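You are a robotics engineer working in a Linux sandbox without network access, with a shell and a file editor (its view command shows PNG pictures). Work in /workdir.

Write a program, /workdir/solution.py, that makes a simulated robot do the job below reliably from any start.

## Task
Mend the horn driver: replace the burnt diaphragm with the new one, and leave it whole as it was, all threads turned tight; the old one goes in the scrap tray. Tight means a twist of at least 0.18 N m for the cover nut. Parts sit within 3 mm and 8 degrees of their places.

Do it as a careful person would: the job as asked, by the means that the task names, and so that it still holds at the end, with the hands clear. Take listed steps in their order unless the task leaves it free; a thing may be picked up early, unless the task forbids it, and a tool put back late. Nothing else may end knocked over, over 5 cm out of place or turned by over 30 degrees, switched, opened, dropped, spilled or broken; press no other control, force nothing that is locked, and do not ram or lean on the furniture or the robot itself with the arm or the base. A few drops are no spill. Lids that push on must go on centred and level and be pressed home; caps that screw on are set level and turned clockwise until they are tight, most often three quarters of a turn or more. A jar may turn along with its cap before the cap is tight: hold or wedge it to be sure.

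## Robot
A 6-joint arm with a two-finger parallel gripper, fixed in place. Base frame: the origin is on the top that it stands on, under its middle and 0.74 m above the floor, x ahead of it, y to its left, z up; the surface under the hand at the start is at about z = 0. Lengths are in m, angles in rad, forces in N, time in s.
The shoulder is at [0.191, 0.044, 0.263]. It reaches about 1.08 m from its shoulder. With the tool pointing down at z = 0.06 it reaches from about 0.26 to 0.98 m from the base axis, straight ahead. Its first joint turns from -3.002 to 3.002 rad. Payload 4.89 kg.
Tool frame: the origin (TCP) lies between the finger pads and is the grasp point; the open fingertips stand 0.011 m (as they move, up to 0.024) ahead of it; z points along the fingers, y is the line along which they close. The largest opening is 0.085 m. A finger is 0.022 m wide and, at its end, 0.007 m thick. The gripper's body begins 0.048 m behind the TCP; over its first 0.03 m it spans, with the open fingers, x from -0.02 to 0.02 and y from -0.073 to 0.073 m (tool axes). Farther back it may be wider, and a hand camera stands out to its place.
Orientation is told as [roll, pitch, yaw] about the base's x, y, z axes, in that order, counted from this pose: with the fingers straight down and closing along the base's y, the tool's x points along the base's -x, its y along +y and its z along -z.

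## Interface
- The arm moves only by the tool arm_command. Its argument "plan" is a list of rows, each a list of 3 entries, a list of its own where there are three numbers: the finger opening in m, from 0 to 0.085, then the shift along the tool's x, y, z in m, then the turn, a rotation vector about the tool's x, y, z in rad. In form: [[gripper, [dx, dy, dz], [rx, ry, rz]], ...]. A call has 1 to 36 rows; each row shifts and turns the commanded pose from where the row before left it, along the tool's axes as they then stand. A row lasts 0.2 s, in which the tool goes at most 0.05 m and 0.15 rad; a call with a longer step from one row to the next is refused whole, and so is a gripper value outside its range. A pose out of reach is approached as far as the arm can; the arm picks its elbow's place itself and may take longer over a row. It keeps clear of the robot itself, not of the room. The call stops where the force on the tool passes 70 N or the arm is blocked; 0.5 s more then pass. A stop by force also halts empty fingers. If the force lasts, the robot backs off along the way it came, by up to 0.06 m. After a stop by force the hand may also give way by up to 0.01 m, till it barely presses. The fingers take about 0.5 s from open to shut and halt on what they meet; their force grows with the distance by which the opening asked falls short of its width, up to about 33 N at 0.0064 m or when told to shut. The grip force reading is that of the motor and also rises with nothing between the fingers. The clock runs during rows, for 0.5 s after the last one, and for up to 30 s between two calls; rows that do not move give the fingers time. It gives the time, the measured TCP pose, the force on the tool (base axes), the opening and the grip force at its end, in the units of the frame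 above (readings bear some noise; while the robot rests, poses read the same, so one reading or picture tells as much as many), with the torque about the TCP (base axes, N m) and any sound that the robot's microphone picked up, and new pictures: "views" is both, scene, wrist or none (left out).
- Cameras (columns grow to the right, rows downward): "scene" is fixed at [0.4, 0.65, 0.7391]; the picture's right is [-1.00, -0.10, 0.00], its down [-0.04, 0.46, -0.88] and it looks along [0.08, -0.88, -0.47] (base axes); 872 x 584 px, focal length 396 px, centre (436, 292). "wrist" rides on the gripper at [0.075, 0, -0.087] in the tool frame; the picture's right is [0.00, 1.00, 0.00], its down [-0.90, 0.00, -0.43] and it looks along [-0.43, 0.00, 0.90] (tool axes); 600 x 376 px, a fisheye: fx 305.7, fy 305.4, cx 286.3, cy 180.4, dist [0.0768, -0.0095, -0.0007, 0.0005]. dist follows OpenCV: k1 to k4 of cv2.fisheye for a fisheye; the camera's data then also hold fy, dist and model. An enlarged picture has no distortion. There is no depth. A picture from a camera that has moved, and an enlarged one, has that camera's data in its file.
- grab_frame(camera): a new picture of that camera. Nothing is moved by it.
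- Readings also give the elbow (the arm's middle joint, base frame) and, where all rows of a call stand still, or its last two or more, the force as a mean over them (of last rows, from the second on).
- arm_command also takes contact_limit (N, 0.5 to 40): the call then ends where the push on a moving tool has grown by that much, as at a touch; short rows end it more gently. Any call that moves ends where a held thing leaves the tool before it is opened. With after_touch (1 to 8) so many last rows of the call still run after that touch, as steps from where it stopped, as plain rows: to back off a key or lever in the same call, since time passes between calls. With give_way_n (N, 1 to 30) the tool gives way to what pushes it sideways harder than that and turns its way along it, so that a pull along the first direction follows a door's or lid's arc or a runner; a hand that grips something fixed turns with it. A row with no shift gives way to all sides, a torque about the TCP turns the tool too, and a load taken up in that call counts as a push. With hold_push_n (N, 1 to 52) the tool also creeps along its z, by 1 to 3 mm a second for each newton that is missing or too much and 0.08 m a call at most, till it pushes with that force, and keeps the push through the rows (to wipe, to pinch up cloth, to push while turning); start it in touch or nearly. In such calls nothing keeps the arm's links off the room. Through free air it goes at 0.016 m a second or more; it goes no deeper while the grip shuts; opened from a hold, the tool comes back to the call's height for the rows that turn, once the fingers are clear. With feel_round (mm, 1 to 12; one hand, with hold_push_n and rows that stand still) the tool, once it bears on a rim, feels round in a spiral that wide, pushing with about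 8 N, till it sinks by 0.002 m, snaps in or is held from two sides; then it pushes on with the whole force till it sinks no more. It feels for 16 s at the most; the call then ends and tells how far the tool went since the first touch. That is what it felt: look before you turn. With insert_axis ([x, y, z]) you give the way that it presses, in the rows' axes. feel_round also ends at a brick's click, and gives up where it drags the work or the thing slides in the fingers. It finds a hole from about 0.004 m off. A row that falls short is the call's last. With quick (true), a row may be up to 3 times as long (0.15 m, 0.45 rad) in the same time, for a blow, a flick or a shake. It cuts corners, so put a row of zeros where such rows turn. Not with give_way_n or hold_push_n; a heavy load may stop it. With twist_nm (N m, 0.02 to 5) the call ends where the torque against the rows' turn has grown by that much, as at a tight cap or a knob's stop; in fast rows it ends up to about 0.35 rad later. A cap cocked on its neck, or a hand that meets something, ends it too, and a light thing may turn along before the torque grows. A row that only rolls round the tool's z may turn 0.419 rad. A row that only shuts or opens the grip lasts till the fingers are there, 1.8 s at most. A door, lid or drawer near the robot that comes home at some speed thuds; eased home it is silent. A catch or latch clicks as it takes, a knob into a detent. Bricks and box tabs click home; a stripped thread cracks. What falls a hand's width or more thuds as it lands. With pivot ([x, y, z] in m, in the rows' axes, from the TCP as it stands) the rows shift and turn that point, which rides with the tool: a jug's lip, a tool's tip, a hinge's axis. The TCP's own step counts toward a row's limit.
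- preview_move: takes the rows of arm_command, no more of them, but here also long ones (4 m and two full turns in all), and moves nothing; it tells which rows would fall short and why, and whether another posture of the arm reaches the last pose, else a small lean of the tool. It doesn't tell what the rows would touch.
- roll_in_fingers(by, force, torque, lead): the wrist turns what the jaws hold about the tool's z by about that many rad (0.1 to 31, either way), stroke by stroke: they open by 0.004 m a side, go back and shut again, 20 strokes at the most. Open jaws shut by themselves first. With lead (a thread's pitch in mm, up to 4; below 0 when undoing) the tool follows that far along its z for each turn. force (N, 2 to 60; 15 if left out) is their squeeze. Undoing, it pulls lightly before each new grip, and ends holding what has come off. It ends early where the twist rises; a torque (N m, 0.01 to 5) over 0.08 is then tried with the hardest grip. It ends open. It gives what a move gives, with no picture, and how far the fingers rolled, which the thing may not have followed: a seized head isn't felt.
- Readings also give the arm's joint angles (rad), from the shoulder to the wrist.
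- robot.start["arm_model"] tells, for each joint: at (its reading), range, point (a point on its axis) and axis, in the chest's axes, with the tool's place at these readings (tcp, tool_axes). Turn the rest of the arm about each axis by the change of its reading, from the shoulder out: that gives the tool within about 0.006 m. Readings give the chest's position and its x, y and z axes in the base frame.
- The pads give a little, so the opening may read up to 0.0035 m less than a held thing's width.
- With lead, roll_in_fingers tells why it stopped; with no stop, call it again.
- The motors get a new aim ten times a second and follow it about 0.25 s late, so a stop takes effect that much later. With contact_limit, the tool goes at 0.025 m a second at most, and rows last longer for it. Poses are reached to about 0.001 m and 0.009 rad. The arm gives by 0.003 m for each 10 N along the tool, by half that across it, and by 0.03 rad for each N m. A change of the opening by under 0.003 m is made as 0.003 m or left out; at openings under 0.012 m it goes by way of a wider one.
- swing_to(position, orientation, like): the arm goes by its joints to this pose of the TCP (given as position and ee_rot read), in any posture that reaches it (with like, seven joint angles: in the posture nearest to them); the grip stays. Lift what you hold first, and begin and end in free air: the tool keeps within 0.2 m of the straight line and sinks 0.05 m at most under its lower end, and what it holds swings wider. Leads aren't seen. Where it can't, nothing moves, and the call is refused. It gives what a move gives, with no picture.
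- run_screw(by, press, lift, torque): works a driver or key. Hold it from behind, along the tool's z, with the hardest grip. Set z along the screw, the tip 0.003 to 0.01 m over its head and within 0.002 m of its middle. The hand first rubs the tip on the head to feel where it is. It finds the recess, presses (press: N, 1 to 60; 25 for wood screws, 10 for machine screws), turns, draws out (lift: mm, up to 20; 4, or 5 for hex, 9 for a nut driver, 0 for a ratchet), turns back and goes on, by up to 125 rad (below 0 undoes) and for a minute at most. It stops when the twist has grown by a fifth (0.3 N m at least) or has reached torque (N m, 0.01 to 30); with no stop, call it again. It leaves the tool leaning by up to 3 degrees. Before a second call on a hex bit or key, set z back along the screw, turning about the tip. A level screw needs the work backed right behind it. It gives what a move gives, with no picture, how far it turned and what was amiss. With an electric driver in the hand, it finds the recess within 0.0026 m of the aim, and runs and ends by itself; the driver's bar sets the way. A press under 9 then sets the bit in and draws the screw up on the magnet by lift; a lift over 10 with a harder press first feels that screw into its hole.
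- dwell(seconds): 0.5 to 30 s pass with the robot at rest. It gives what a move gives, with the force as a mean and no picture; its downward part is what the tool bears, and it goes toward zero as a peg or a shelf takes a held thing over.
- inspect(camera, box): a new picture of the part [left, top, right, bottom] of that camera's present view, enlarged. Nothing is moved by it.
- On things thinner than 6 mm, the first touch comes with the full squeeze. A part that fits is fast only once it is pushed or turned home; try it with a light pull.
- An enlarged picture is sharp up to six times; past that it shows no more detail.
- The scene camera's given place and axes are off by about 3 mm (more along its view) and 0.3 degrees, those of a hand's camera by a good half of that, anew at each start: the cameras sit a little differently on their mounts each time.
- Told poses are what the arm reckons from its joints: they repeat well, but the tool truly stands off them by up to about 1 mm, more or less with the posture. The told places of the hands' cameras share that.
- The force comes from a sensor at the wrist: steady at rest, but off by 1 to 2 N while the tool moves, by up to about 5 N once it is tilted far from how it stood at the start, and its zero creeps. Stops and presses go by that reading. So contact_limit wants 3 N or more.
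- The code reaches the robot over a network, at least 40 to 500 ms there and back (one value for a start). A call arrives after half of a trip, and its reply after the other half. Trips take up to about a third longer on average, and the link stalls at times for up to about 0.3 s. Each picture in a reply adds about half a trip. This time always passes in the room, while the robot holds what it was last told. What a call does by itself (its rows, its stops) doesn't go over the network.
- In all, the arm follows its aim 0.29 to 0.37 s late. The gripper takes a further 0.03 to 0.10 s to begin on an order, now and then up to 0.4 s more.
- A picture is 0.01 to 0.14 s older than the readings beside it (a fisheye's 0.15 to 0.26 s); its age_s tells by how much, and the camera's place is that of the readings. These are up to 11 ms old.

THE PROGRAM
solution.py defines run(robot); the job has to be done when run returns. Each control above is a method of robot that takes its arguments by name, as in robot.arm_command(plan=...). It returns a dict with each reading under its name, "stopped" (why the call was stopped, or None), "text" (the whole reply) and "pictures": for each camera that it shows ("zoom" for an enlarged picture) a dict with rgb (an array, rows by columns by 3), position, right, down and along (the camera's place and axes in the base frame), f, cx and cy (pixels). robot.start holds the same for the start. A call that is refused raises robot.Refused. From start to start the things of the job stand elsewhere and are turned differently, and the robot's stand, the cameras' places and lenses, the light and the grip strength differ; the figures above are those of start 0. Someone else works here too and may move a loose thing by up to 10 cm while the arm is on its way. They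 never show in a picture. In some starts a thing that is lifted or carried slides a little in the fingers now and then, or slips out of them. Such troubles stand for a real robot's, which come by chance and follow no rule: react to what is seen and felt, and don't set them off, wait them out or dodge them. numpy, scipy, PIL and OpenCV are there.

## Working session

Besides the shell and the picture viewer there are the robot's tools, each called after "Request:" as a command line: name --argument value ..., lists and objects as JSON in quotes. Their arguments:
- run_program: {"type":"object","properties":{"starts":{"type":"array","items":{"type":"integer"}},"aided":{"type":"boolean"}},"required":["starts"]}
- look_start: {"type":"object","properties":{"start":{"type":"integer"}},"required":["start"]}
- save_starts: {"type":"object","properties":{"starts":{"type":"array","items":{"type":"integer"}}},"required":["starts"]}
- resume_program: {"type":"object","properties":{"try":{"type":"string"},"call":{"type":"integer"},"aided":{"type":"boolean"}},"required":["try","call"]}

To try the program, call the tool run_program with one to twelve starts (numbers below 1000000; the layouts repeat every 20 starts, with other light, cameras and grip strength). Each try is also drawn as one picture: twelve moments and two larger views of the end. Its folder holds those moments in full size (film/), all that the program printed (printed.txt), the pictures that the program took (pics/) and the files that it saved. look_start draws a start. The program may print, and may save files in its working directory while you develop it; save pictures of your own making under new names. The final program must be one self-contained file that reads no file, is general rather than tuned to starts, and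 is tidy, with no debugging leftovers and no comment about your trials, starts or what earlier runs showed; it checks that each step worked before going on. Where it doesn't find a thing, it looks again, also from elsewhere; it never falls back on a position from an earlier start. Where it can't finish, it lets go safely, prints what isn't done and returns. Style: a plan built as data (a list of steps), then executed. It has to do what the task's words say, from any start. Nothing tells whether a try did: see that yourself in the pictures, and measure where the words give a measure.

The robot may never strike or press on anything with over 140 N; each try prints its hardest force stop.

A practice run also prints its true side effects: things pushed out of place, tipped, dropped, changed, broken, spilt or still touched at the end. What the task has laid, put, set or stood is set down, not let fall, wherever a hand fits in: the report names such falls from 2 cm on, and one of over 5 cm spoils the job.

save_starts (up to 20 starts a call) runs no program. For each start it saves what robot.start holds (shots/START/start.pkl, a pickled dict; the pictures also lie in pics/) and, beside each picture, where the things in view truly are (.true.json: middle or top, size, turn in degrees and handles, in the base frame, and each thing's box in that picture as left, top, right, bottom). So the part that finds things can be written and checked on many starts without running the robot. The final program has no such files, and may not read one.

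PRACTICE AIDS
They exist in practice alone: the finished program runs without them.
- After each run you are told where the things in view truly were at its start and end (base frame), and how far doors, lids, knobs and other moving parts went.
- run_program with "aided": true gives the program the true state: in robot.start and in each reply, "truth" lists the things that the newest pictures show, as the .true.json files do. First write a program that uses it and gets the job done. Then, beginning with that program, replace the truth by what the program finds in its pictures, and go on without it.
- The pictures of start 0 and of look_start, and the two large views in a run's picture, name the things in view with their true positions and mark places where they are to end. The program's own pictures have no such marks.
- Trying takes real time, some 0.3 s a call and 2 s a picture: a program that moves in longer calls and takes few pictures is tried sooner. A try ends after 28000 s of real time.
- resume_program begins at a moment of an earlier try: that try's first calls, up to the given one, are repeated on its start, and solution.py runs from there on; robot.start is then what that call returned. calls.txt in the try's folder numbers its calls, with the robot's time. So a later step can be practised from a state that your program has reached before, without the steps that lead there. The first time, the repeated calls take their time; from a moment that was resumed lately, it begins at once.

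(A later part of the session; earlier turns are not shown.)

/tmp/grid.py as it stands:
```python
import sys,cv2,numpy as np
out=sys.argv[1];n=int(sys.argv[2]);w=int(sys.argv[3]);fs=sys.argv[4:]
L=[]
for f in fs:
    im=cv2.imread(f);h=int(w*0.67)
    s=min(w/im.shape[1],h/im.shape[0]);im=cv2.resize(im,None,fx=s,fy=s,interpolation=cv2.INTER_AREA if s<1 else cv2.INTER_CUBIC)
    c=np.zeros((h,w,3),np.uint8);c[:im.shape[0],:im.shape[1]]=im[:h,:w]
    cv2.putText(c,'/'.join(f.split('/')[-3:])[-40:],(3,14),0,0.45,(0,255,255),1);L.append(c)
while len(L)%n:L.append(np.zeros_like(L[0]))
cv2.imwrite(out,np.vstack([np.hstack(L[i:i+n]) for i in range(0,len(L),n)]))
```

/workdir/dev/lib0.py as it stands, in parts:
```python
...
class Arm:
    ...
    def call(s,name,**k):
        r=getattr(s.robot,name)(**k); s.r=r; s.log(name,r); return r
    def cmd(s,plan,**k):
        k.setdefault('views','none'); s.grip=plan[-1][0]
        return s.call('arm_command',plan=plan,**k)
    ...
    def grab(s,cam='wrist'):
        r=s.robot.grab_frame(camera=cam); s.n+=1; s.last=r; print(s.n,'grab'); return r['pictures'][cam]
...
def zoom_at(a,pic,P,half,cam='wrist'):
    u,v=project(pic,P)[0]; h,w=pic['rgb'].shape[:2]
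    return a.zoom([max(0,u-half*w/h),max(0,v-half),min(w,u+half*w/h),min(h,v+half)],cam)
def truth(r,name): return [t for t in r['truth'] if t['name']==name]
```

View /tmp/g.png

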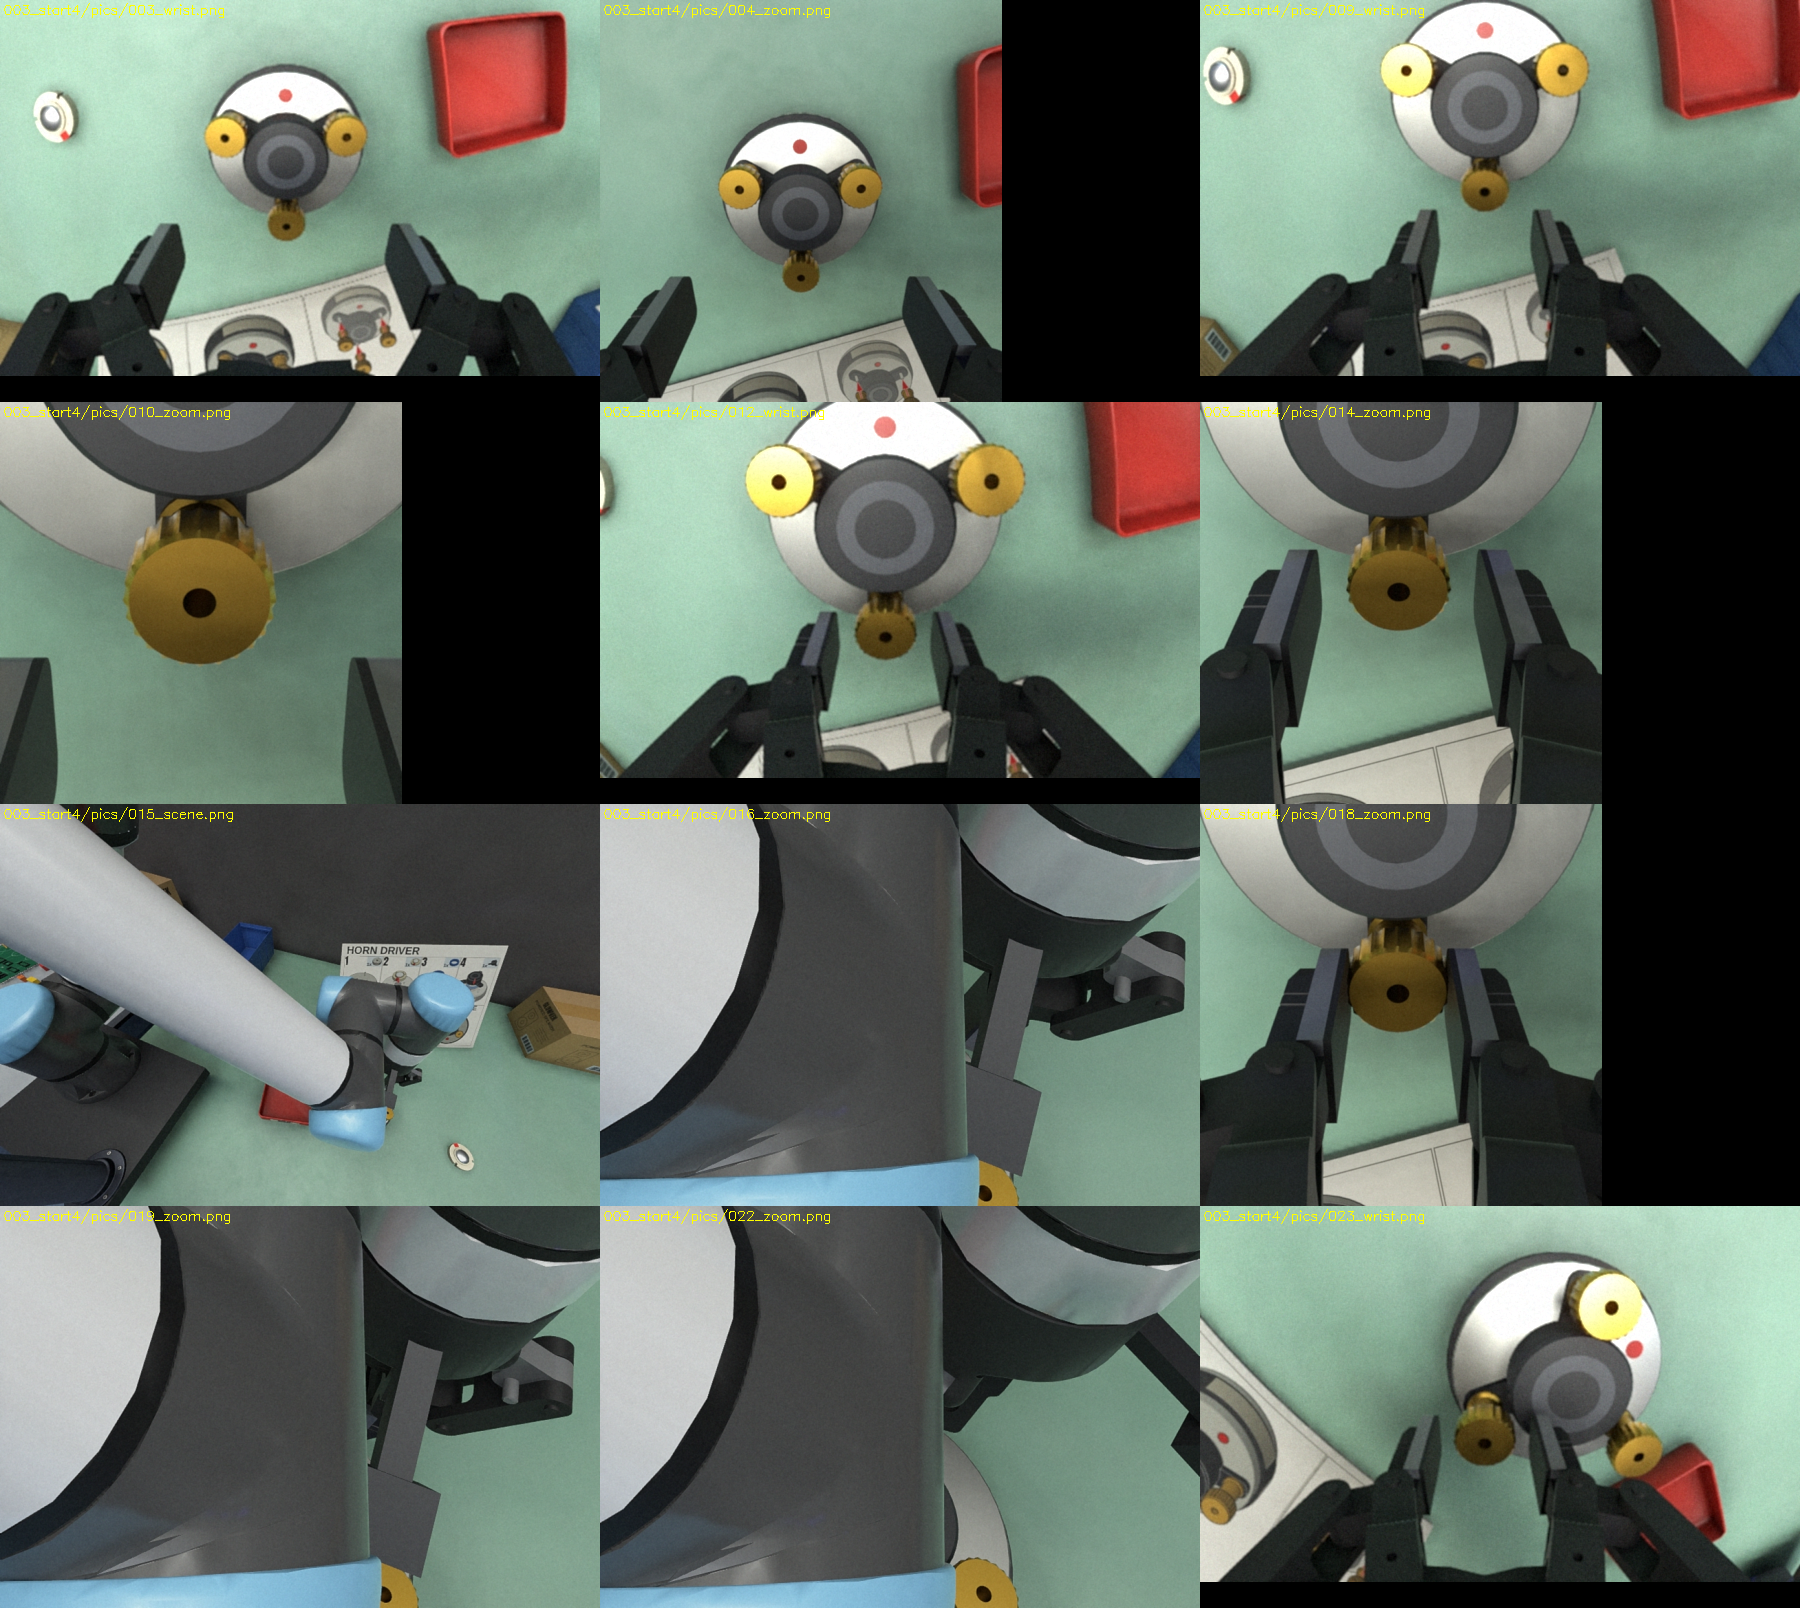

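```bash
cd /workdir/dev; cat > e2.py <<'E'
def run(robot):
    a=Arm(robot)
    for i in range(5):
        r=a.call('roll_in_fingers',by=-31,force=30,lead=-1.0)
        if r['finger_gap']<0.03: break
    pic=a.grab(); print(truth(a.last,'cover nut'))
    zoom_at(a,pic,a.p-[0,0,0.02],70)
    a.grip=0
    a.cmd([[0,[0,0,-0.01],[0,0,0]]]*3+[[0,[0,0,0],[0,0,0]]],views='wrist'); print(truth(a.r,'cover nut'))
    zoom_at(a,pic,a.p-[0,0,0.05],70)
    for i in range(4):
        a.cmd([[0,[0.02,0.01,0],[0,0,0.1]]]*3+[[0,[0,0,0],[0,0,0]]])
        a.cmd([[0,[0,0,0],[0,0,-0.1]],[0,[-0.02,-0.01,0],[0,0,0]]]*3+[[0,[0,0,0],[0,0,0]]])
    for i in range(6):
        a.cmd([[0,[0.0002,0,0],[0,0,0]]])
    for i in range(6):
        a.cmd([[0,[0,0,0],[0.002,0,0]]])
E
cat lib0.py e2.py > ../solution.py
```

```text
(no output)
```

Request:
resume_program --try "003_start4" --call 18 --aided true

```text
start 4: the program ran to its end; ended at 294 s after 27 calls; force stops 0; side effects: hd nut is still touched; picture: runs/004_start4/film.png
truly, at the start (base frame, m): new diaphragm middle [0.212, -0.817, 0.009], turned 117.0 degrees; driver cover middle [0.25, -0.6, 0.052], turned -90.0 degrees; cover nut middle [0.282, -0.6, 0.06], turned -90.0 degrees; cover nut middle [0.219, -0.564, 0.06], turned -90.0 degrees; cover nut middle [0.219, -0.636, 0.06], turned -90.0 degrees; scrap top [0.182, -0.413, 0.004], turned -76.0 degrees; scrap tray middle [0.182, -0.413, 0.015], turned -76.0 degrees; driver magnet middle [0.24, -0.6, 0.028], turned -90.0 degrees; driver leaflet middle [0.54, -0.645, 0.133], turned -70.0 degrees
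truly, at the end (base frame, m): new diaphragm middle [0.212, -0.817, 0.009], turned 117.0 degrees; driver cover middle [0.25, -0.599, 0.052], turned -89.0 degrees; cover nut middle [0.282, -0.6, 0.101], turned 130.0 degrees; cover nut middle [0.219, -0.563, 0.06], turned -89.0 degrees; cover nut middle [0.22, -0.636, 0.06], turned -89.0 degrees; scrap top [0.182, -0.413, 0.004], turned -76.0 degrees; driver magnet middle [0.24, -0.599, 0.028], turned -89.0 degrees; scrap tray middle [0.182, -0.413, 0.015], turned -76.0 degrees; driver leaflet middle [0.54, -0.645, 0.133], turned -70.0 degrees
1317] rot [-0.002, 0.002, 1.208] F [0.2, 0.1, -0.3] T [-0.06, 0.03, 0.0] gap 0.0261 ff 37.2 stop None
      joints allow a turn about the tool's z of: [5.585, -0.349]
17 arm_command t 283.4 p [0.2813, -0.5978, 0.1317] rot [-0.002, 0.002, 1.208] F [0.2, 0.1, -0.5] T [-0.05, 0.02, 0.01] gap 0.0261 ff 36.9 stop None
      joints allow a turn about the tool's z of: [5.585, -0.349]
18 arm_command t 284.5 p [0.2818, -0.5986, 0.1313] rot [-0.002, 0.002, 1.208] F [0.2, 0.1, -0.4] T [-0.04, 0.03, 0.0] gap 0.0261 ff 36.9 stop None
      joints allow a turn about the tool's z of: [5.585, -0.349]
19 arm_command t 285.6 p [0.2818, -0.5986, 0.1313] rot [-0.002, 0.002, 1.208] F [0.4, 0.2, -0.3] T [-0.05, 0.06, -0.01] gap 0.0261 ff 37.3 stop None
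      joints allow a turn about the tool's z of: [5.585, -0.349]
20 arm_command t 286.6 p [0.2818, -0.5987, 0.1313] rot [-0.002, 0.002, 1.208] F [0.0, 0.0, -0.4] T [-0.03, 0.01, 0.0] gap 0.0261 ff 36.9 stop None
      joints allow a turn about the tool's z of: [5.585, -0.349]
21 arm_command t 287.7 p [0.2807, -0.599, 0.1321] rot [-0.002, 0.002, 1.208] F [0.5, 0.4, -0.6] T [-0.06, 0.07, -0.01] gap 0.0261 ff 36.5 stop None
      joints allow a turn about the tool's z of: [5.585, -0.349]
22 arm_command t 288.7 p [0.2807, -0.599, 0.1321] rot [-0.002, 0.002, 1.208] F [0.6, 0.3, -0.5] T [-0.06, 0.08, 0.0] gap 0.0261 ff 36.7 stop None
      joints allow a turn about the tool's z of: [5.585, -0.349]
23 arm_command t 289.8 p [0.2808, -0.599, 0.1321] rot [-0.002, 0.002, 1.208] F [0.5, 0.3, -0.8] T [-0.06, 0.07, 0.0] gap 0.0261 ff 36.8 stop None
      joints allow a turn about the tool's z of: [5.585, -0.349]
24 arm_command t 290.8 p [0.2807, -0.599, 0.1321] rot [-0.002, 0.002, 1.208] F [0.5, 0.5, -0.6] T [-0.08, 0.07, 0.0] gap 0.0261 ff 36.2 stop None
      joints allow a turn about the tool's z of: [5.585, -0.349]
25 arm_command t 291.9 p [0.2807, -0.599, 0.1319] rot [-0.014, 0.002, 1.208] F [0.1, -0.2, -0.2] T [0.01, 0.02, 0.01] gap 0.0261 ff 36.7 stop None
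      joints allow a turn about the tool's z of: [5.585, -0.349]
26 arm_command t 292.9 p [0.2806, -0.599, 0.1319] rot [-0.014, 0.002, 1.208] F [0.2, 0.3, -0.3] T [-0.06, 0.02, 0.01] gap 0.0261 ff 37.1 stop None
      joints allow a turn about the tool's z of: [5.585, -0.349]
27 arm_command t 294.0 p [0.2806, -0.599, 0.1319] rot [-0.014, 0.002, 1.208] F [0.2, 0.3, -0.5] T [-0.05, 0.03, 0.01] gap 0.0261 ff 36.8 stop None
      joints allow a turn about the tool's z of: [5.585, -0.349]
```

```bash
cd /workdir; grep -v "^      joints" runs/004_start4/printed.txt | cut -c1-300|head -34; python3 /tmp/grid.py /tmp/g.png 2 600 $(ls runs/004_start4/pics/*.png | tail -n 4)
```

```text
1 roll_in_fingers t 141.9 p [0.2816, -0.599, 0.0943] rot [-0.002, -0.007, 1.201] F [0.0, 0.5, -0.1] T [-0.07, -0.02, 0.0] gap 0.0394 ff 0.1 stop None
      mean force: [0.05, 0.19, -0.17] | fingers rolled: -12.566 | strokes: 5
2 roll_in_fingers t 205.4 p [0.2814, -0.5987, 0.0957] rot [-0.003, 0.002, 1.192] F [0.5, 0.1, 0.5] T [-0.02, 0.07, 0.02] gap 0.0394 ff 0.1 stop None
      mean force: [0.41, -0.07, 0.38] | fingers rolled: -12.566 | strokes: 5
3 roll_in_fingers t 262.9 p [0.2817, -0.5981, 0.1015] rot [-0.003, 0.002, 1.21] F [0.4, 0.2, -1.3] T [-0.05, 0.05, -0.01] gap 0.0261 ff 36.4 stop it has come off its thread and is still held
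      fingers rolled: -9.442 | strokes: 6 | stopped: it has come off its thread and is still held
4 grab
[{'name': 'cover nut', 'centre': [0.282, -0.599, 0.07], 'size': [0.026, 0.026, 0.031], 'yaw': 130.0, 'tilt': 1, 'foot_top_z': [0.055, 0.086]}, {'name': 'cover nut', 'centre': [0.219, -0.563, 0.06], 'size': [0.026, 0.026, 0.031], 'yaw': -89.0, 'tilt': 0, 'foot_top_z': [0.045, 0.076]}, {'name': 'cover
5 zoom
6 arm_command t 265.2 p [0.2816, -0.5976, 0.1321] rot [-0.003, 0.002, 1.21] F [0.2, 0.6, -0.8] T [-0.09, 0.01, -0.01] gap 0.0261 ff 36.3 stop None
[{'name': 'cover nut', 'centre': [0.282, -0.598, 0.101], 'size': [0.026, 0.026, 0.031], 'yaw': 130.0, 'tilt': 1, 'foot_top_z': [0.085, 0.117]}, {'name': 'cover nut', 'centre': [0.219, -0.563, 0.06], 'size': [0.026, 0.026, 0.031], 'yaw': -89.0, 'tilt': 0, 'foot_top_z': [0.045, 0.076]}, {'name': 'cove
7 zoom
8 arm_command t 267.3 p [0.228, -0.6382, 0.1315] rot [-0.002, 0.0, 0.911] F [0.2, 0.2, -1.1] T [-0.02, 0.04, 0.02] gap 0.0261 ff 36.9 stop None
9 arm_command t 269.5 p [0.2816, -0.5983, 0.132] rot [-0.002, 0.0, 1.21] F [0.0, 0.0, -0.7] T [-0.01, 0.0, 0.0] gap 0.0261 ff 37.1 stop None
10 arm_command t 271.2 p [0.2278, -0.6383, 0.1316] rot [-0.002, -0.002, 0.914] F [0.8, 0.1, -0.5] T [-0.01, 0.12, 0.01] gap 0.0261 ff 36.7 stop None
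11 arm_command t 273.5 p [0.2818, -0.5978, 0.1321] rot [-0.002, 0.0, 1.211] F [0.1, 0.3, -0.6] T [-0.06, 0.01, 0.0] gap 0.0261 ff 36.4 stop None
12 arm_command t 275.1 p [0.228, -0.6385, 0.1316] rot [-0.002, -0.002, 0.91] F [0.5, 0.8, -1.0] T [-0.12, 0.07, -0.01] gap 0.0261 ff 37.0 stop None
13 arm_command t 277.4 p [0.2818, -0.5981, 0.1322] rot [-0.002, 0.002, 1.208] F [0.0, 0.4, -0.5] T [-0.08, -0.01, 0.01] gap 0.0261 ff 36.7 stop None
14 arm_command t 279.0 p [0.2279, -0.6385, 0.1318] rot [-0.002, 0.0, 0.915] F [0.6, 0.6, -0.9] T [-0.09, 0.09, 0.0] gap 0.0261 ff 36.9 stop None
15 arm_command t 281.3 p [0.2815, -0.5978, 0.1318] rot [-0.002, 0.002, 1.208] F [0.4, 0.4, -0.3] T [-0.09, 0.06, 0.01] gap 0.0261 ff 36.2 stop None
16 arm_command t 282.4 p [0.2813, -0.5978, 0.1317] rot [-0.002, 0.002, 1.208] F [0.2, 0.1, -0.3] T [-0.06, 0.03, 0.0] gap 0.0261 ff 37.2 stop None
17 arm_command t 283.4 p [0.2813, -0.5978, 0.1317] rot [-0.002, 0.002, 1.208] F [0.2, 0.1, -0.5] T [-0.05, 0.02, 0.01] gap 0.0261 ff 36.9 stop None
18 arm_command t 284.5 p [0.2818, -0.5986, 0.1313] rot [-0.002, 0.002, 1.208] F [0.2, 0.1, -0.4] T [-0.04, 0.03, 0.0] gap 0.0261 ff 36.9 stop None
19 arm_command t 285.6 p [0.2818, -0.5986, 0.1313] rot [-0.002, 0.002, 1.208] F [0.4, 0.2, -0.3] T [-0.05, 0.06, -0.01] gap 0.0261 ff 37.3 stop None
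20 arm_command t 286.6 p [0.2818, -0.5987, 0.1313] rot [-0.002, 0.002, 1.208] F [0.0, 0.0, -0.4] T [-0.03, 0.01, 0.0] gap 0.0261 ff 36.9 stop None
21 arm_command t 287.7 p [0.2807, -0.599, 0.1321] rot [-0.002, 0.002, 1.208] F [0.5, 0.4, -0.6] T [-0.06, 0.07, -0.01] gap 0.0261 ff 36.5 stop None
22 arm_command t 288.7 p [0.2807, -0.599, 0.1321] rot [-0.002, 0.002, 1.208] F [0.6, 0.3, -0.5] T [-0.06, 0.08, 0.0] gap 0.0261 ff 36.7 stop None
23 arm_command t 289.8 p [0.2808, -0.599, 0.1321] rot [-0.002, 0.002, 1.208] F [0.5, 0.3, -0.8] T [-0.06, 0.07, 0.0] gap 0.0261 ff 36.8 stop None
24 arm_command t 290.8 p [0.2807, -0.599, 0.1321] rot [-0.002, 0.002, 1.208] F [0.5, 0.5, -0.6] T [-0.08, 0.07, 0.0] gap 0.0261 ff 36.2 stop None
25 arm_command t 291.9 p [0.2807, -0.599, 0.1319] rot [-0.014, 0.002, 1.208] F [0.1, -0.2, -0.2] T [0.01, 0.02, 0.01] gap 0.0261 ff 36.7 stop None
26 arm_command t 292.9 p [0.2806, -0.599, 0.1319] rot [-0.014, 0.002, 1.208] F [0.2, 0.3, -0.3] T [-0.06, 0.02, 0.01] gap 0.0261 ff 37.1 stop None
27 arm_command t 294.0 p [0.2806, -0.599, 0.1319] rot [-0.014, 0.002, 1.208] F [0.2, 0.3, -0.5] T [-0.05, 0.03, 0.01] gap 0.0261 ff 36.8 stop None
```

View /tmp/g.png

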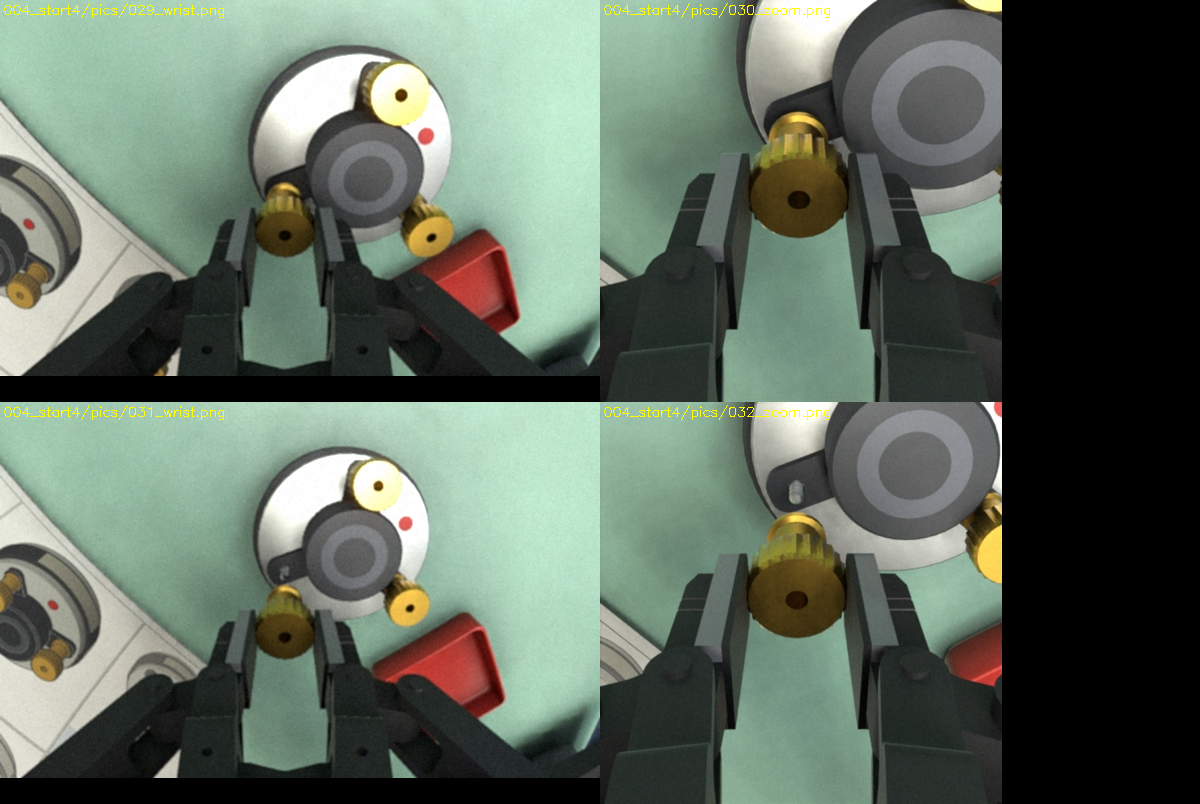

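```bash
cd /workdir/dev; head -30 ../runs/004_start4/calls.txt | tail -14; cat > lib0.py <<'E'
import numpy as np, cv2, pickle
from scipy.spatial.transform import Rotation as Rot
DOWN=np.diag([-1.,1.,-1.]); Z3=[0,0,0]
def rz(a): return Rot.from_rotvec([0,0,a]).as_matrix()
def wrap(a): return (a+np.pi)%(2*np.pi)-np.pi
def unit(a): return np.array([np.cos(a),np.sin(a)])
class Arm:
    def __init__(s,robot,grip=None):
        s.robot=robot; s.r=robot.start; s.grip=min(0.085,s.r['finger_gap']) if grip is None else grip; s.n=0; s.sync()
    def sync(s): s.cp=s.p; s.cR=s.R
    @property
    def p(s): return np.array(s.r['position'])
    @property
    def R(s): return Rot.from_euler('xyz',s.r['ee_rot']).as_matrix()@DOWN
    @property
    def yaw(s): M=s.cR@DOWN; return np.arctan2(M[1,0],M[0,0])
    @property
    def q6(s): return s.r['joint angles'][6]
    def log(s,tag,r,full=False):
        s.n+=1
        print(s.n,tag[:4],'t',r.get('time_s'),'p',r.get('position'),'rot',r.get('ee_rot'),'F',r.get('mean force',r.get('contact_force')),'T',r.get('ft_torque'),'gap',r.get('finger_gap'),'ff',r.get('finger_force'),'q6',s.q6)
        std=('time_s','position','ee_rot','contact_force','ft_torque','finger_gap','finger_force','joint angles','elbow','chest','joints allow','mean force')
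        ex=[l for l in r['text'].split('\n') if not l.startswith(std)]
        if ex: print('     ',' | '.join(ex))
    def call(s,name,**k):
        r=getattr(s.robot,name)(**k); s.r=r; s.log(name,r)
        if name!='arm_command': s.sync()
        return r
    def cmd(s,plan,**k):
        k.setdefault('views','none'); s.grip=plan[-1][0]
        plan=[[float(g),[float(x) for x in d],[float(x) for x in v]] for g,d,v in plan]
        r=s.call('arm_command',plan=plan,**k)
        for g,d,v in plan: s.cp=s.cp+s.cR@d; s.cR=s.cR@Rot.from_rotvec(v).as_matrix()
        if r['stopped'] or 'hold_push_n' in k or 'give_way_n' in k: s.sync()
        return r
    def move(s,p=None,yaw=None,grip=None,step=0.045,R=None,still=1,**k):
        R0=s.cR; p0=s.cp
        p=p0 if p is None else np.array(p,float); g=s.grip if grip is None else grip
        if R is None:
            yaw=s.yaw if yaw is None else yaw
            q6=s.q6+wrap(np.arctan2(p[1],p[0])-np.arctan2(p0[1],p0[0]))
            d=wrap(yaw-s.yaw)
            if q6-d>3.0: d+=2*np.pi
            if q6-d<-3.0: d-=2*np.pi
            tilt=Rot.from_matrix(rz(s.yaw)@DOWN@R0.T).as_rotvec()
            f=lambda t: rz(d*t)@Rot.from_rotvec(tilt*t).as_matrix()@R0; ang=abs(d)+np.linalg.norm(tilt)
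        else:
            v=Rot.from_matrix(R@R0.T).as_rotvec(); f=lambda t: Rot.from_rotvec(v*t).as_matrix()@R0; ang=np.linalg.norm(v)
        n=int(max(1,np.ceil(np.linalg.norm(p-p0)/step),np.ceil(ang/0.14)))
        rows=[]
        for i in range(n):
            A=f(i/n);B=f((i+1)/n)
            rows.append([g,list(A.T@(p-p0)/n),list(Rot.from_matrix(A.T@B).as_rotvec())])
        rows+=[[g,[0,0,0],[0,0,0]]]*still
        while len(rows)>36:
            s.cmd(rows[:34]); rows=rows[34:]
        return s.cmd(rows,**k)
    def up(s,dz,**k): return s.move(s.cp+[0,0,dz],**k)
    def touch(s,dz,lim=4,**k):
        return s.move(s.cp-[0,0,dz],step=0.002,contact_limit=lim,**k)
    def set(s,g,n=2,**k): return s.cmd([[g,[0,0,0],[0,0,0]]]*n,**k)
    def zoom(s,box,cam='wrist'):
        r=s.robot.inspect(camera=cam,box=[int(b) for b in box]); s.n+=1; print(s.n,'zoom'); return r['pictures']['zoom']
    def grab(s,cam='wrist',show=None):
        r=s.robot.grab_frame(camera=cam); s.n+=1; s.last=r; print(s.n,'grab')
        if show:
            for t in r['truth']:
                if any(w in t['name'] for w in show): print('     ',t['name'],t.get('centre'),t['size'],'yaw',t['yaw'],'tilt',t.get('tilt'),t.get('foot_top_z'))
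        return r['pictures'][cam]
def project(pic,P):
    P=np.atleast_2d(P)-pic['position']
    x,y,z=P@pic['right'],P@pic['down'],P@pic['along']
    if pic.get('model')=='fisheye':
        r=np.hypot(x,y)+1e-12; t=np.arctan2(r,z); k=pic['dist']
        d=t*(1+k[0]*t**2+k[1]*t**4+k[2]*t**6+k[3]*t**8)/r
        return np.c_[pic['cx']+pic['f']*x*d,pic['cy']+pic['fy']*y*d]
    return np.c_[pic['cx']+pic['f']*x/z,pic['cy']+pic['f']*y/z]
def zoom_at(a,pic,P,half,cam='wrist'):
    u,v=project(pic,P)[0]; h,w=pic['rgb'].shape[:2]
    return a.zoom([max(0,u-half),max(0,v-half),min(w,u+half),min(h,v+half)],cam)
def truth(r,name): return [t for t in r['truth'] if t['name']==name]
def roll(g,ang,dz=0.):
    n=int(max(1,np.ceil(abs(ang)/0.415)))
    return [[g,[0,0,dz/n],[0,0,ang/n]]]*n
def still(g,n=1): return [[g,Z3,Z3]]*n
def unscrew(a,pitch=0.0008):
    tot=0
    for i in range(12):
        a.cmd(roll(0.036,2.95-a.q6)+still(0.036)+still(0,1))
        a.cmd(roll(0,-5.9,-pitch*5.9/6.283)+still(0,3)); tot+=5.9
        f0=a.r['mean force'][2]
        if i>=6:
            a.cmd([[0,[0,0,-0.002],Z3]]+still(0,3))
            if a.r['mean force'][2]>-2.5: return
            a.cmd([[0,[0,0,0.002],Z3]]+still(0,1)+still(0.036))
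        else: a.cmd(still(0.036))
E
cat > e3.py <<'E'
def run(robot):
    a=Arm(robot,0)
    c=np.array([0.24,-0.5993]); psi=np.radians(-89.3)
    a.move([0.10,-0.52,0.13],0); a.move([0.10,-0.52,0.055]); a.touch(0.02); a.set(0.04); a.up(0.08); a.grab(show=['nut'])
    nut=c+0.042*unit(psi+np.radians(210))
    a.move([*nut,0.13],0,grip=0.036); a.move([*nut,0.09],step=0.02)
    unscrew(a)
    a.grab(show=['nut','magnet'])
    a.up(0.04); a.grab(show=['nut','magnet'])
E
cat lib0.py e3.py > ../solution.py
```

```text
17 14.6 s inspect
18 77.6 s roll_in_fingers
19 141.9 s roll_in_fingers
20 205.4 s roll_in_fingers
21 262.9 s roll_in_fingers
22 263.1 s grab_frame
23 263.4 s inspect
24 265.2 s arm_command
25 265.5 s inspect
26 267.3 s arm_command
27 269.5 s arm_command
28 271.2 s arm_command
29 273.5 s arm_command
30 275.1 s arm_command
```

Request:
resume_program --try "004_start4" --call 24 --aided true

```text
start 4: the program ran to its end; ended at 355 s after 32 calls; force stops 0; side effects: hd nut is still touched; picture: runs/005_start4/film.png
truly, at the start (base frame, m): new diaphragm middle [0.212, -0.817, 0.009], turned 117.0 degrees; driver cover middle [0.25, -0.6, 0.052], turned -90.0 degrees; cover nut middle [0.282, -0.6, 0.06], turned -90.0 degrees; cover nut middle [0.219, -0.564, 0.06], turned -90.0 degrees; cover nut middle [0.219, -0.636, 0.06], turned -90.0 degrees; scrap top [0.182, -0.413, 0.004], turned -76.0 degrees; scrap tray middle [0.182, -0.413, 0.015], turned -76.0 degrees; driver magnet middle [0.24, -0.6, 0.028], turned -90.0 degrees; driver leaflet middle [0.54, -0.645, 0.133], turned -70.0 degrees
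truly, at the end (base frame, m): new diaphragm middle [0.212, -0.817, 0.009], turned 117.0 degrees; driver cover middle [0.25, -0.599, 0.052], turned -89.0 degrees; cover nut middle [0.099, -0.521, 0.016], turned 61.0 degrees; cover nut middle [0.219, -0.563, 0.108], turned 114.0 degrees; cover nut middle [0.22, -0.636, 0.06], turned -89.0 degrees; driver magnet middle [0.24, -0.599, 0.028], turned -89.0 degrees; scrap tray middle [0.182, -0.413, 0.015], turned -76.0 degrees; driver leaflet middle [0.54, -0.645, 0.133], turned -70.0 degrees
3] T [-0.02, 0.05, -0.03] gap 0.0257 ff 36.6 q6 2.955
19 arm_ t 319.1 p [0.2182, -0.5631, 0.095] rot [0.0, -0.002, 1.422] F [-3.1, 1.79, -1.14] T [-0.07, -0.01, -0.03] gap 0.0254 ff 36.4 q6 -2.951
20 arm_ t 320.8 p [0.2181, -0.563, 0.095] rot [0.0, -0.002, 1.424] F [0.27, 0.61, -0.2] T [-0.12, 0.03, -0.01] gap 0.0363 ff 0.1 q6 -2.953
21 arm_ t 325.6 p [0.2186, -0.5637, 0.0958] rot [0.0, 0.002, 1.798] F [-1.06, 0.03, 0.21] T [0.0, 0.11, -0.02] gap 0.0257 ff 36.8 q6 2.958
22 arm_ t 330.1 p [0.2184, -0.5631, 0.0966] rot [0.004, 0.002, 1.421] F [-2.65, 1.44, -1.44] T [0.05, 0.11, -0.02] gap 0.0254 ff 36.8 q6 -2.946
23 arm_ t 331.4 p [0.2185, -0.5639, 0.0977] rot [-0.004, -0.002, 1.421] F [0.05, 0.62, -0.47] T [-0.06, 0.1, 0.0] gap 0.0363 ff 0.1 q6 -2.95
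24 arm_ t 336.3 p [0.2184, -0.5637, 0.0976] rot [0.002, -0.002, 1.798] F [-0.17, 0.24, 0.06] T [-0.07, 0.09, -0.01] gap 0.0261 ff 36.6 q6 2.96
25 arm_ t 340.7 p [0.2181, -0.5639, 0.0984] rot [-0.002, 0.002, 1.422] F [-2.19, -0.83, -2.37] T [-0.16, 0.04, -0.01] gap 0.0257 ff 36.8 q6 -2.951
26 arm_ t 342.0 p [0.219, -0.5634, 0.0992] rot [-0.002, 0.002, 1.414] F [-0.2, 0.07, -1.03] T [-0.04, 0.05, 0.0] gap 0.0355 ff 0.0 q6 -2.941
27 arm_ t 346.8 p [0.2183, -0.5635, 0.0992] rot [0.002, 0.003, 1.806] F [-0.34, 0.16, 0.42] T [-0.08, 0.15, -0.03] gap 0.0261 ff 36.9 q6 2.95
28 arm_ t 351.3 p [0.2184, -0.5634, 0.1007] rot [0.002, 0.0, 1.43] F [-0.23, 1.57, -1.19] T [-0.07, 0.11, -0.01] gap 0.0261 ff 36.6 q6 -2.957
29 arm_ t 353.0 p [0.2186, -0.5635, 0.1026] rot [0.002, 0.0, 1.43] F [0.51, 0.44, -1.27] T [-0.06, 0.07, 0.0] gap 0.0261 ff 36.8 q6 -2.955
30 grab
      cover nut [0.099, -0.521, 0.016] [0.026, 0.026, 0.031] yaw 61.0 tilt 0 [0.0, 0.031]
      cover nut [0.219, -0.563, 0.068] [0.026, 0.026, 0.031] yaw 114.0 tilt 1 [0.053, 0.084]
      cover nut [0.22, -0.636, 0.06] [0.026, 0.026, 0.031] yaw -89.0 tilt 0 [0.045, 0.076]
      driver magnet [0.24, -0.599, 0.028] [0.12, 0.12, 0.055] yaw -89.0 tilt 0 [0.0, 0.055]
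31 arm_ t 354.5 p [0.2185, -0.5638, 0.1423] rot [0.002, 0.0, 1.43] F [0.2, 0.4, -1.3] T [-0.07, 0.03, -0.01] gap 0.0261 ff 36.6 q6 -2.955
32 grab
      cover nut [0.099, -0.521, 0.016] [0.026, 0.026, 0.031] yaw 61.0 tilt 0 [0.0, 0.031]
      cover nut [0.219, -0.563, 0.108] [0.026, 0.026, 0.031] yaw 114.0 tilt 1 [0.092, 0.124]
      cover nut [0.22, -0.636, 0.06] [0.026, 0.026, 0.031] yaw -89.0 tilt 0 [0.045, 0.076]
      driver magnet [0.24, -0.599, 0.028] [0.12, 0.12, 0.055] yaw -89.0 tilt 0 [0.0, 0.055]
```

```bash
cd /workdir; cat runs/005_start4/printed.txt | cut -c1-250
```

```text
1 arm_ t 268.1 p [0.1002, -0.5205, 0.1298] rot [0.0, 0.0, 0.001] F [0.4, 0.2, -0.8] T [-0.04, 0.08, -0.01] gap 0.0261 ff 36.3 q6 -1.756
2 arm_ t 269.6 p [0.0996, -0.5203, 0.0548] rot [-0.002, 0.0, 0.003] F [0.1, 0.4, -0.3] T [-0.06, 0.01, 0.01] gap 0.0261 ff 37.1 q6 -1.758
3 arm_ t 271.9 p [0.0994, -0.5203, 0.047] rot [0.0, 0.0, 0.003] F [0.0, 0.0, 0.8] T [0.0, 0.0, 0.01] gap 0.0261 ff 36.4 q6 -1.758
      stopped in row 7: the force on the tool changed by as much as was asked; the commanded pose now lies on the row's line, as far along as the tool got
4 arm_ t 273.3 p [0.0994, -0.5203, 0.047] rot [0.0, 0.0, 0.003] F [0.34, 0.05, 0.36] T [-0.03, 0.02, 0.02] gap 0.0402 ff 0.0 q6 -1.758
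5 arm_ t 274.8 p [0.1, -0.5205, 0.1268] rot [0.0, 0.0, 0.003] F [0.7, -0.3, -0.4] T [0.04, 0.09, -0.01] gap 0.0402 ff 0.2 q6 -1.758
6 grab
      cover nut [0.099, -0.521, 0.016] [0.026, 0.026, 0.031] yaw 61.0 tilt 0 [0.0, 0.031]
      cover nut [0.219, -0.563, 0.06] [0.026, 0.026, 0.031] yaw -89.0 tilt 0 [0.045, 0.076]
      cover nut [0.22, -0.636, 0.06] [0.026, 0.026, 0.031] yaw -89.0 tilt 0 [0.045, 0.076]
7 arm_ t 276.7 p [0.2197, -0.5635, 0.1298] rot [0.001, 0.002, 0.003] F [0.3, 0.3, -0.1] T [-0.06, 0.05, 0.0] gap 0.0359 ff 0.1 q6 -1.529
8 arm_ t 278.4 p [0.2194, -0.5636, 0.0897] rot [0.001, 0.0, 0.003] F [0.5, 0.2, 0.3] T [-0.03, 0.07, 0.01] gap 0.0359 ff 0.1 q6 -1.529
9 arm_ t 282.4 p [0.2185, -0.5637, 0.0898] rot [0.002, -0.002, 1.798] F [-0.81, 0.14, 0.58] T [-0.03, 0.17, -0.01] gap 0.0254 ff 36.9 q6 2.958
10 arm_ t 286.9 p [0.2182, -0.5635, 0.0904] rot [0.0, 0.0, 1.423] F [-2.06, -0.35, -1.4] T [-0.05, 0.06, -0.02] gap 0.0254 ff 37.2 q6 -2.95
11 arm_ t 288.1 p [0.2191, -0.5632, 0.0916] rot [0.0, 0.0, 1.423] F [0.06, 0.43, -0.33] T [-0.1, 0.06, 0.0] gap 0.0363 ff 0.0 q6 -2.948
12 arm_ t 293.0 p [0.2186, -0.5632, 0.0915] rot [0.0, -0.002, 1.803] F [-0.8, 0.03, -0.14] T [-0.04, 0.1, -0.01] gap 0.0261 ff 37.0 q6 2.953
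13 arm_ t 297.5 p [0.2182, -0.5633, 0.0921] rot [0.0, 0.0, 1.42] F [-4.56, 1.27, -0.46] T [0.01, 0.04, -0.02] gap 0.0257 ff 36.8 q6 -2.95
14 arm_ t 299.2 p [0.2182, -0.5633, 0.0921] rot [-0.002, 0.0, 1.42] F [0.03, 0.32, -0.08] T [-0.05, 0.02, -0.01] gap 0.0359 ff 0.1 q6 -2.95
15 arm_ t 304.0 p [0.2185, -0.564, 0.0928] rot [0.004, -0.002, 1.804] F [-1.06, 0.14, 0.15] T [-0.07, 0.07, -0.01] gap 0.0261 ff 36.8 q6 2.953
16 arm_ t 308.5 p [0.2181, -0.5637, 0.0934] rot [-0.002, 0.003, 1.426] F [-2.55, -0.79, -2.02] T [-0.14, 0.05, -0.02] gap 0.0261 ff 36.8 q6 -2.955
17 arm_ t 309.8 p [0.2192, -0.5633, 0.0946] rot [-0.002, 0.003, 1.426] F [-0.23, 0.16, -0.92] T [-0.09, 0.02, 0.0] gap 0.0359 ff 0.1 q6 -2.953
18 arm_ t 314.6 p [0.2185, -0.5634, 0.0944] rot [-0.002, 0.0, 1.801] F [-0.37, 0.34, 0.23] T [-0.02, 0.05, -0.03] gap 0.0257 ff 36.6 q6 2.955
19 arm_ t 319.1 p [0.2182, -0.5631, 0.095] rot [0.0, -0.002, 1.422] F [-3.1, 1.79, -1.14] T [-0.07, -0.01, -0.03] gap 0.0254 ff 36.4 q6 -2.951
20 arm_ t 320.8 p [0.2181, -0.563, 0.095] rot [0.0, -0.002, 1.424] F [0.27, 0.61, -0.2] T [-0.12, 0.03, -0.01] gap 0.0363 ff 0.1 q6 -2.953
21 arm_ t 325.6 p [0.2186, -0.5637, 0.0958] rot [0.0, 0.002, 1.798] F [-1.06, 0.03, 0.21] T [0.0, 0.11, -0.02] gap 0.0257 ff 36.8 q6 2.958
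22 arm_ t 330.1 p [0.2184, -0.5631, 0.0966] rot [0.004, 0.002, 1.421] F [-2.65, 1.44, -1.44] T [0.05, 0.11, -0.02] gap 0.0254 ff 36.8 q6 -2.946
23 arm_ t 331.4 p [0.2185, -0.5639, 0.0977] rot [-0.004, -0.002, 1.421] F [0.05, 0.62, -0.47] T [-0.06, 0.1, 0.0] gap 0.0363 ff 0.1 q6 -2.95
24 arm_ t 336.3 p [0.2184, -0.5637, 0.0976] rot [0.002, -0.002, 1.798] F [-0.17, 0.24, 0.06] T [-0.07, 0.09, -0.01] gap 0.0261 ff 36.6 q6 2.96
25 arm_ t 340.7 p [0.2181, -0.5639, 0.0984] rot [-0.002, 0.002, 1.422] F [-2.19, -0.83, -2.37] T [-0.16, 0.04, -0.01] gap 0.0257 ff 36.8 q6 -2.951
26 arm_ t 342.0 p [0.219, -0.5634, 0.0992] rot [-0.002, 0.002, 1.414] F [-0.2, 0.07, -1.03] T [-0.04, 0.05, 0.0] gap 0.0355 ff 0.0 q6 -2.941
27 arm_ t 346.8 p [0.2183, -0.5635, 0.0992] rot [0.002, 0.003, 1.806] F [-0.34, 0.16, 0.42] T [-0.08, 0.15, -0.03] gap 0.0261 ff 36.9 q6 2.95
28 arm_ t 351.3 p [0.2184, -0.5634, 0.1007] rot [0.002, 0.0, 1.43] F [-0.23, 1.57, -1.19] T [-0.07, 0.11, -0.01] gap 0.0261 ff 36.6 q6 -2.957
29 arm_ t 353.0 p [0.2186, -0.5635, 0.1026] rot [0.002, 0.0, 1.43] F [0.51, 0.44, -1.27] T [-0.06, 0.07, 0.0] gap 0.0261 ff 36.8 q6 -2.955
30 grab
      cover nut [0.099, -0.521, 0.016] [0.026, 0.026, 0.031] yaw 61.0 tilt 0 [0.0, 0.031]
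      cover nut [0.219, -0.563, 0.068] [0.026, 0.026, 0.031] yaw 114.0 tilt 1 [0.053, 0.084]
      cover nut [0.22, -0.636, 0.06] [0.026, 0.026, 0.031] yaw -89.0 tilt 0 [0.045, 0.076]
      driver magnet [0.24, -0.599, 0.028] [0.12, 0.12, 0.055] yaw -89.0 tilt 0 [0.0, 0.055]
31 arm_ t 354.5 p [0.2185, -0.5638, 0.1423] rot [0.002, 0.0, 1.43] F [0.2, 0.4, -1.3] T [-0.07, 0.03, -0.01] gap 0.0261 ff 36.6 q6 -2.955
32 grab
      cover nut [0.099, -0.521, 0.016] [0.026, 0.026, 0.031] yaw 61.0 tilt 0 [0.0, 0.031]
      cover nut [0.219, -0.563, 0.108] [0.026, 0.026, 0.031] yaw 114.0 tilt 1 [0.092, 0.124]
      cover nut [0.22, -0.636, 0.06] [0.026, 0.026, 0.031] yaw -89.0 tilt 0 [0.045, 0.076]
      driver magnet [0.24, -0.599, 0.028] [0.12, 0.12, 0.055] yaw -89.0 tilt 0 [0.0, 0.055]
```

```bash
cd /workdir/dev; cat ../runs/003_start4/pics/{004_zoom,003_wrist,010_zoom,014_zoom,012_wrist}.json; echo; cat > u.py <<'E'
import json,cv2,numpy as np,glob
from lib0 import *
def load(f):
    d=json.load(open(f.replace('.png','.json')))
    for k in ('position','right','down','along','dist'):
        if k in d: d[k]=np.array(d[k])
    d['rgb']=cv2.imread(f)[...,::-1].copy(); return d
def ortho(pic,c,z,half,res):
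    n=int(round(2*half/res)); g=(np.arange(n)-(n-1)/2)*res
    X,Y=np.meshgrid(c[0]+g,c[1]-g)
    uv=project(pic,np.c_[X.ravel(),Y.ravel(),np.full(X.size,z)]).astype(np.float32).reshape(n,n,2)
    return cv2.remap(pic['rgb'],uv[...,0]-0.5,uv[...,1]-0.5,cv2.INTER_CUBIC)
def ticks(im,half,step=0.005):
    im=im.copy();n=im.shape[0]
    for k in range(-int(half/step),int(half/step)+1):
        x=int(round((n-1)/2+k*step*n/(2*half)))
        L=14 if k%2==0 else 6
        cv2.line(im,(x,n//2-L),(x,n//2+L),(255,0,255),1);cv2.line(im,(n//2-L,x),(n//2+L,x),(255,0,255),1)
    return im
E
python3 -c "
from u import *
p=load('../runs/003_start4/pics/012_wrist.png');print(load('../runs/003_start4/pics/004_zoom.png')['rgb'].shape)
L=[ticks(ortho(p,[.24,-.6],z,.065,.0002),.065) for z in (.04,.064,.076)]
p=load('../runs/002_start4/pics/007_zoom.png')
M=[ticks(ortho(p,[.212,-.817],z,.0325,.0001),.0325) for z in (.0,.01)]
p=load('../runs/004_start4/pics/032_zoom.png')
M+=[ticks(ortho(p,[.282,-.5995],0.045,.0325,.0001),.0325)]
cv2.imwrite('/tmp/g.png',np.vstack([np.hstack(L),np.hstack(M)])[...,::-1])
import pickle
for i in range(20):
    T={}
    for c in ('scene','wrist'):
        for t in json.load(open(f'../shots/{i}/pics/000_{c}.true.json'))['things']: T[t['name']]=t
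    if 'driver leaflet' in T:
        l=T['driver leaflet'];a=np.radians(l['yaw']);n=unit(a-np.pi/2);e=unit(a)
        print(i,[(k,np.round([(np.array(T[k].get('centre',T[k].get('top'))[:2])-l['centre'][:2])@v for v in (n,e)],3)) for k in ('new diaphragm','driver cover','scrap')])
"
```

```text
{"position": [0.1648, -0.6007, 0.2474], "right": [0.0045, 1.0, 0.0036], "down": [0.9019, -0.0056, 0.4318], "along": [0.4317, 0.0014, -0.9019], "f": 449.4, "cx": 299.4, "cy": 345.9, "age_s": 0.194}{"position": [0.1648, -0.6008, 0.2474], "right": [0.0045, 1.0, 0.0037], "down": [0.9019, -0.0056, 0.4319], "along": [0.4318, 0.0014, -0.9019], "f": 305.7, "cx": 286.3, "cy": 180.4, "fy": 305.4, "dist": [0.0768, -0.0095, -0.0007, 0.0005], "model": "fisheye", "age_s": 0.191}{"position": [0.2074, -0.5995, 0.2177], "right": [-0.0017, 1.0, -0.0039], "down": [0.9035, 0.0032, 0.4287], "along": [0.4287, -0.0028, -0.9035], "f": 1416.6, "cx": 303.6, "cy": 244.8, "age_s": 0.186}{"position": [0.2073, -0.6012, 0.1777], "right": [-0.0016, 1.0, 0.006], "down": [0.9014, -0.0012, 0.433], "along": [0.433, 0.0061, -0.9014], "f": 753.6, "cx": 297.8, "cy": 147.1, "age_s": 0.208}{"position": [0.2073, -0.6012, 0.1776], "right": [-0.0016, 1.0, 0.006], "down": [0.9014, -0.0012, 0.4331], "along": [0.4331, 0.0062, -0.9013], "f": 305.7, "cx": 286.3, "cy": 180.4, "fy": 305.4, "dist": [0.0768, -0.0095, -0.0007, 0.0005], "model": "fisheye", "age_s": 0.185}
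(600, 600, 3)
0 [('new diaphragm', array([0.567, 0.065])), ('driver cover', array([ 0.306, -0.031])), ('scrap', array([ 0.311, -0.3  ]))]
1 [('new diaphragm', array([ 0.194, -0.027])), ('driver cover', array([ 0.309, -0.013])), ('scrap', array([ 0.338, -0.341]))]
4 [('new diaphragm', array([0.367, 0.049])), ('driver cover', array([ 0.257, -0.141])), ('scrap', array([ 0.257, -0.34 ]))]
6 [('new diaphragm', array([0.471, 0.049])), ('driver cover', array([ 0.263, -0.166])), ('scrap', array([ 0.274, -0.414]))]
7 [('new diaphragm', array([0.37 , 0.203])), ('driver cover', array([ 0.33 , -0.012])), ('scrap', array([ 0.282, -0.254]))]
8 [('new diaphragm', array([0.177, 0.119])), ('driver cover', array([0.289, 0.169])), ('scrap', array([ 0.406, -0.054]))]
9 [('new diaphragm', array([0.476, 0.26 ])), ('driver cover', array([0.292, 0.187])), ('scrap', array([ 0.246, -0.111]))]
10 [('new diaphragm', array([0.377, 0.147])), ('driver cover', array([0.336, 0.025])), ('scrap', array([ 0.262, -0.158]))]
11 [('new diaphragm', array([0.354, 0.088])), ('driver cover', array([ 0.302, -0.05 ])), ('scrap', array([ 0.22 , -0.292]))]
12 [('new diaphragm', array([ 0.192, -0.263])), ('driver cover', array([ 0.271, -0.174])), ('scrap', array([ 0.201, -0.493]))]
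```

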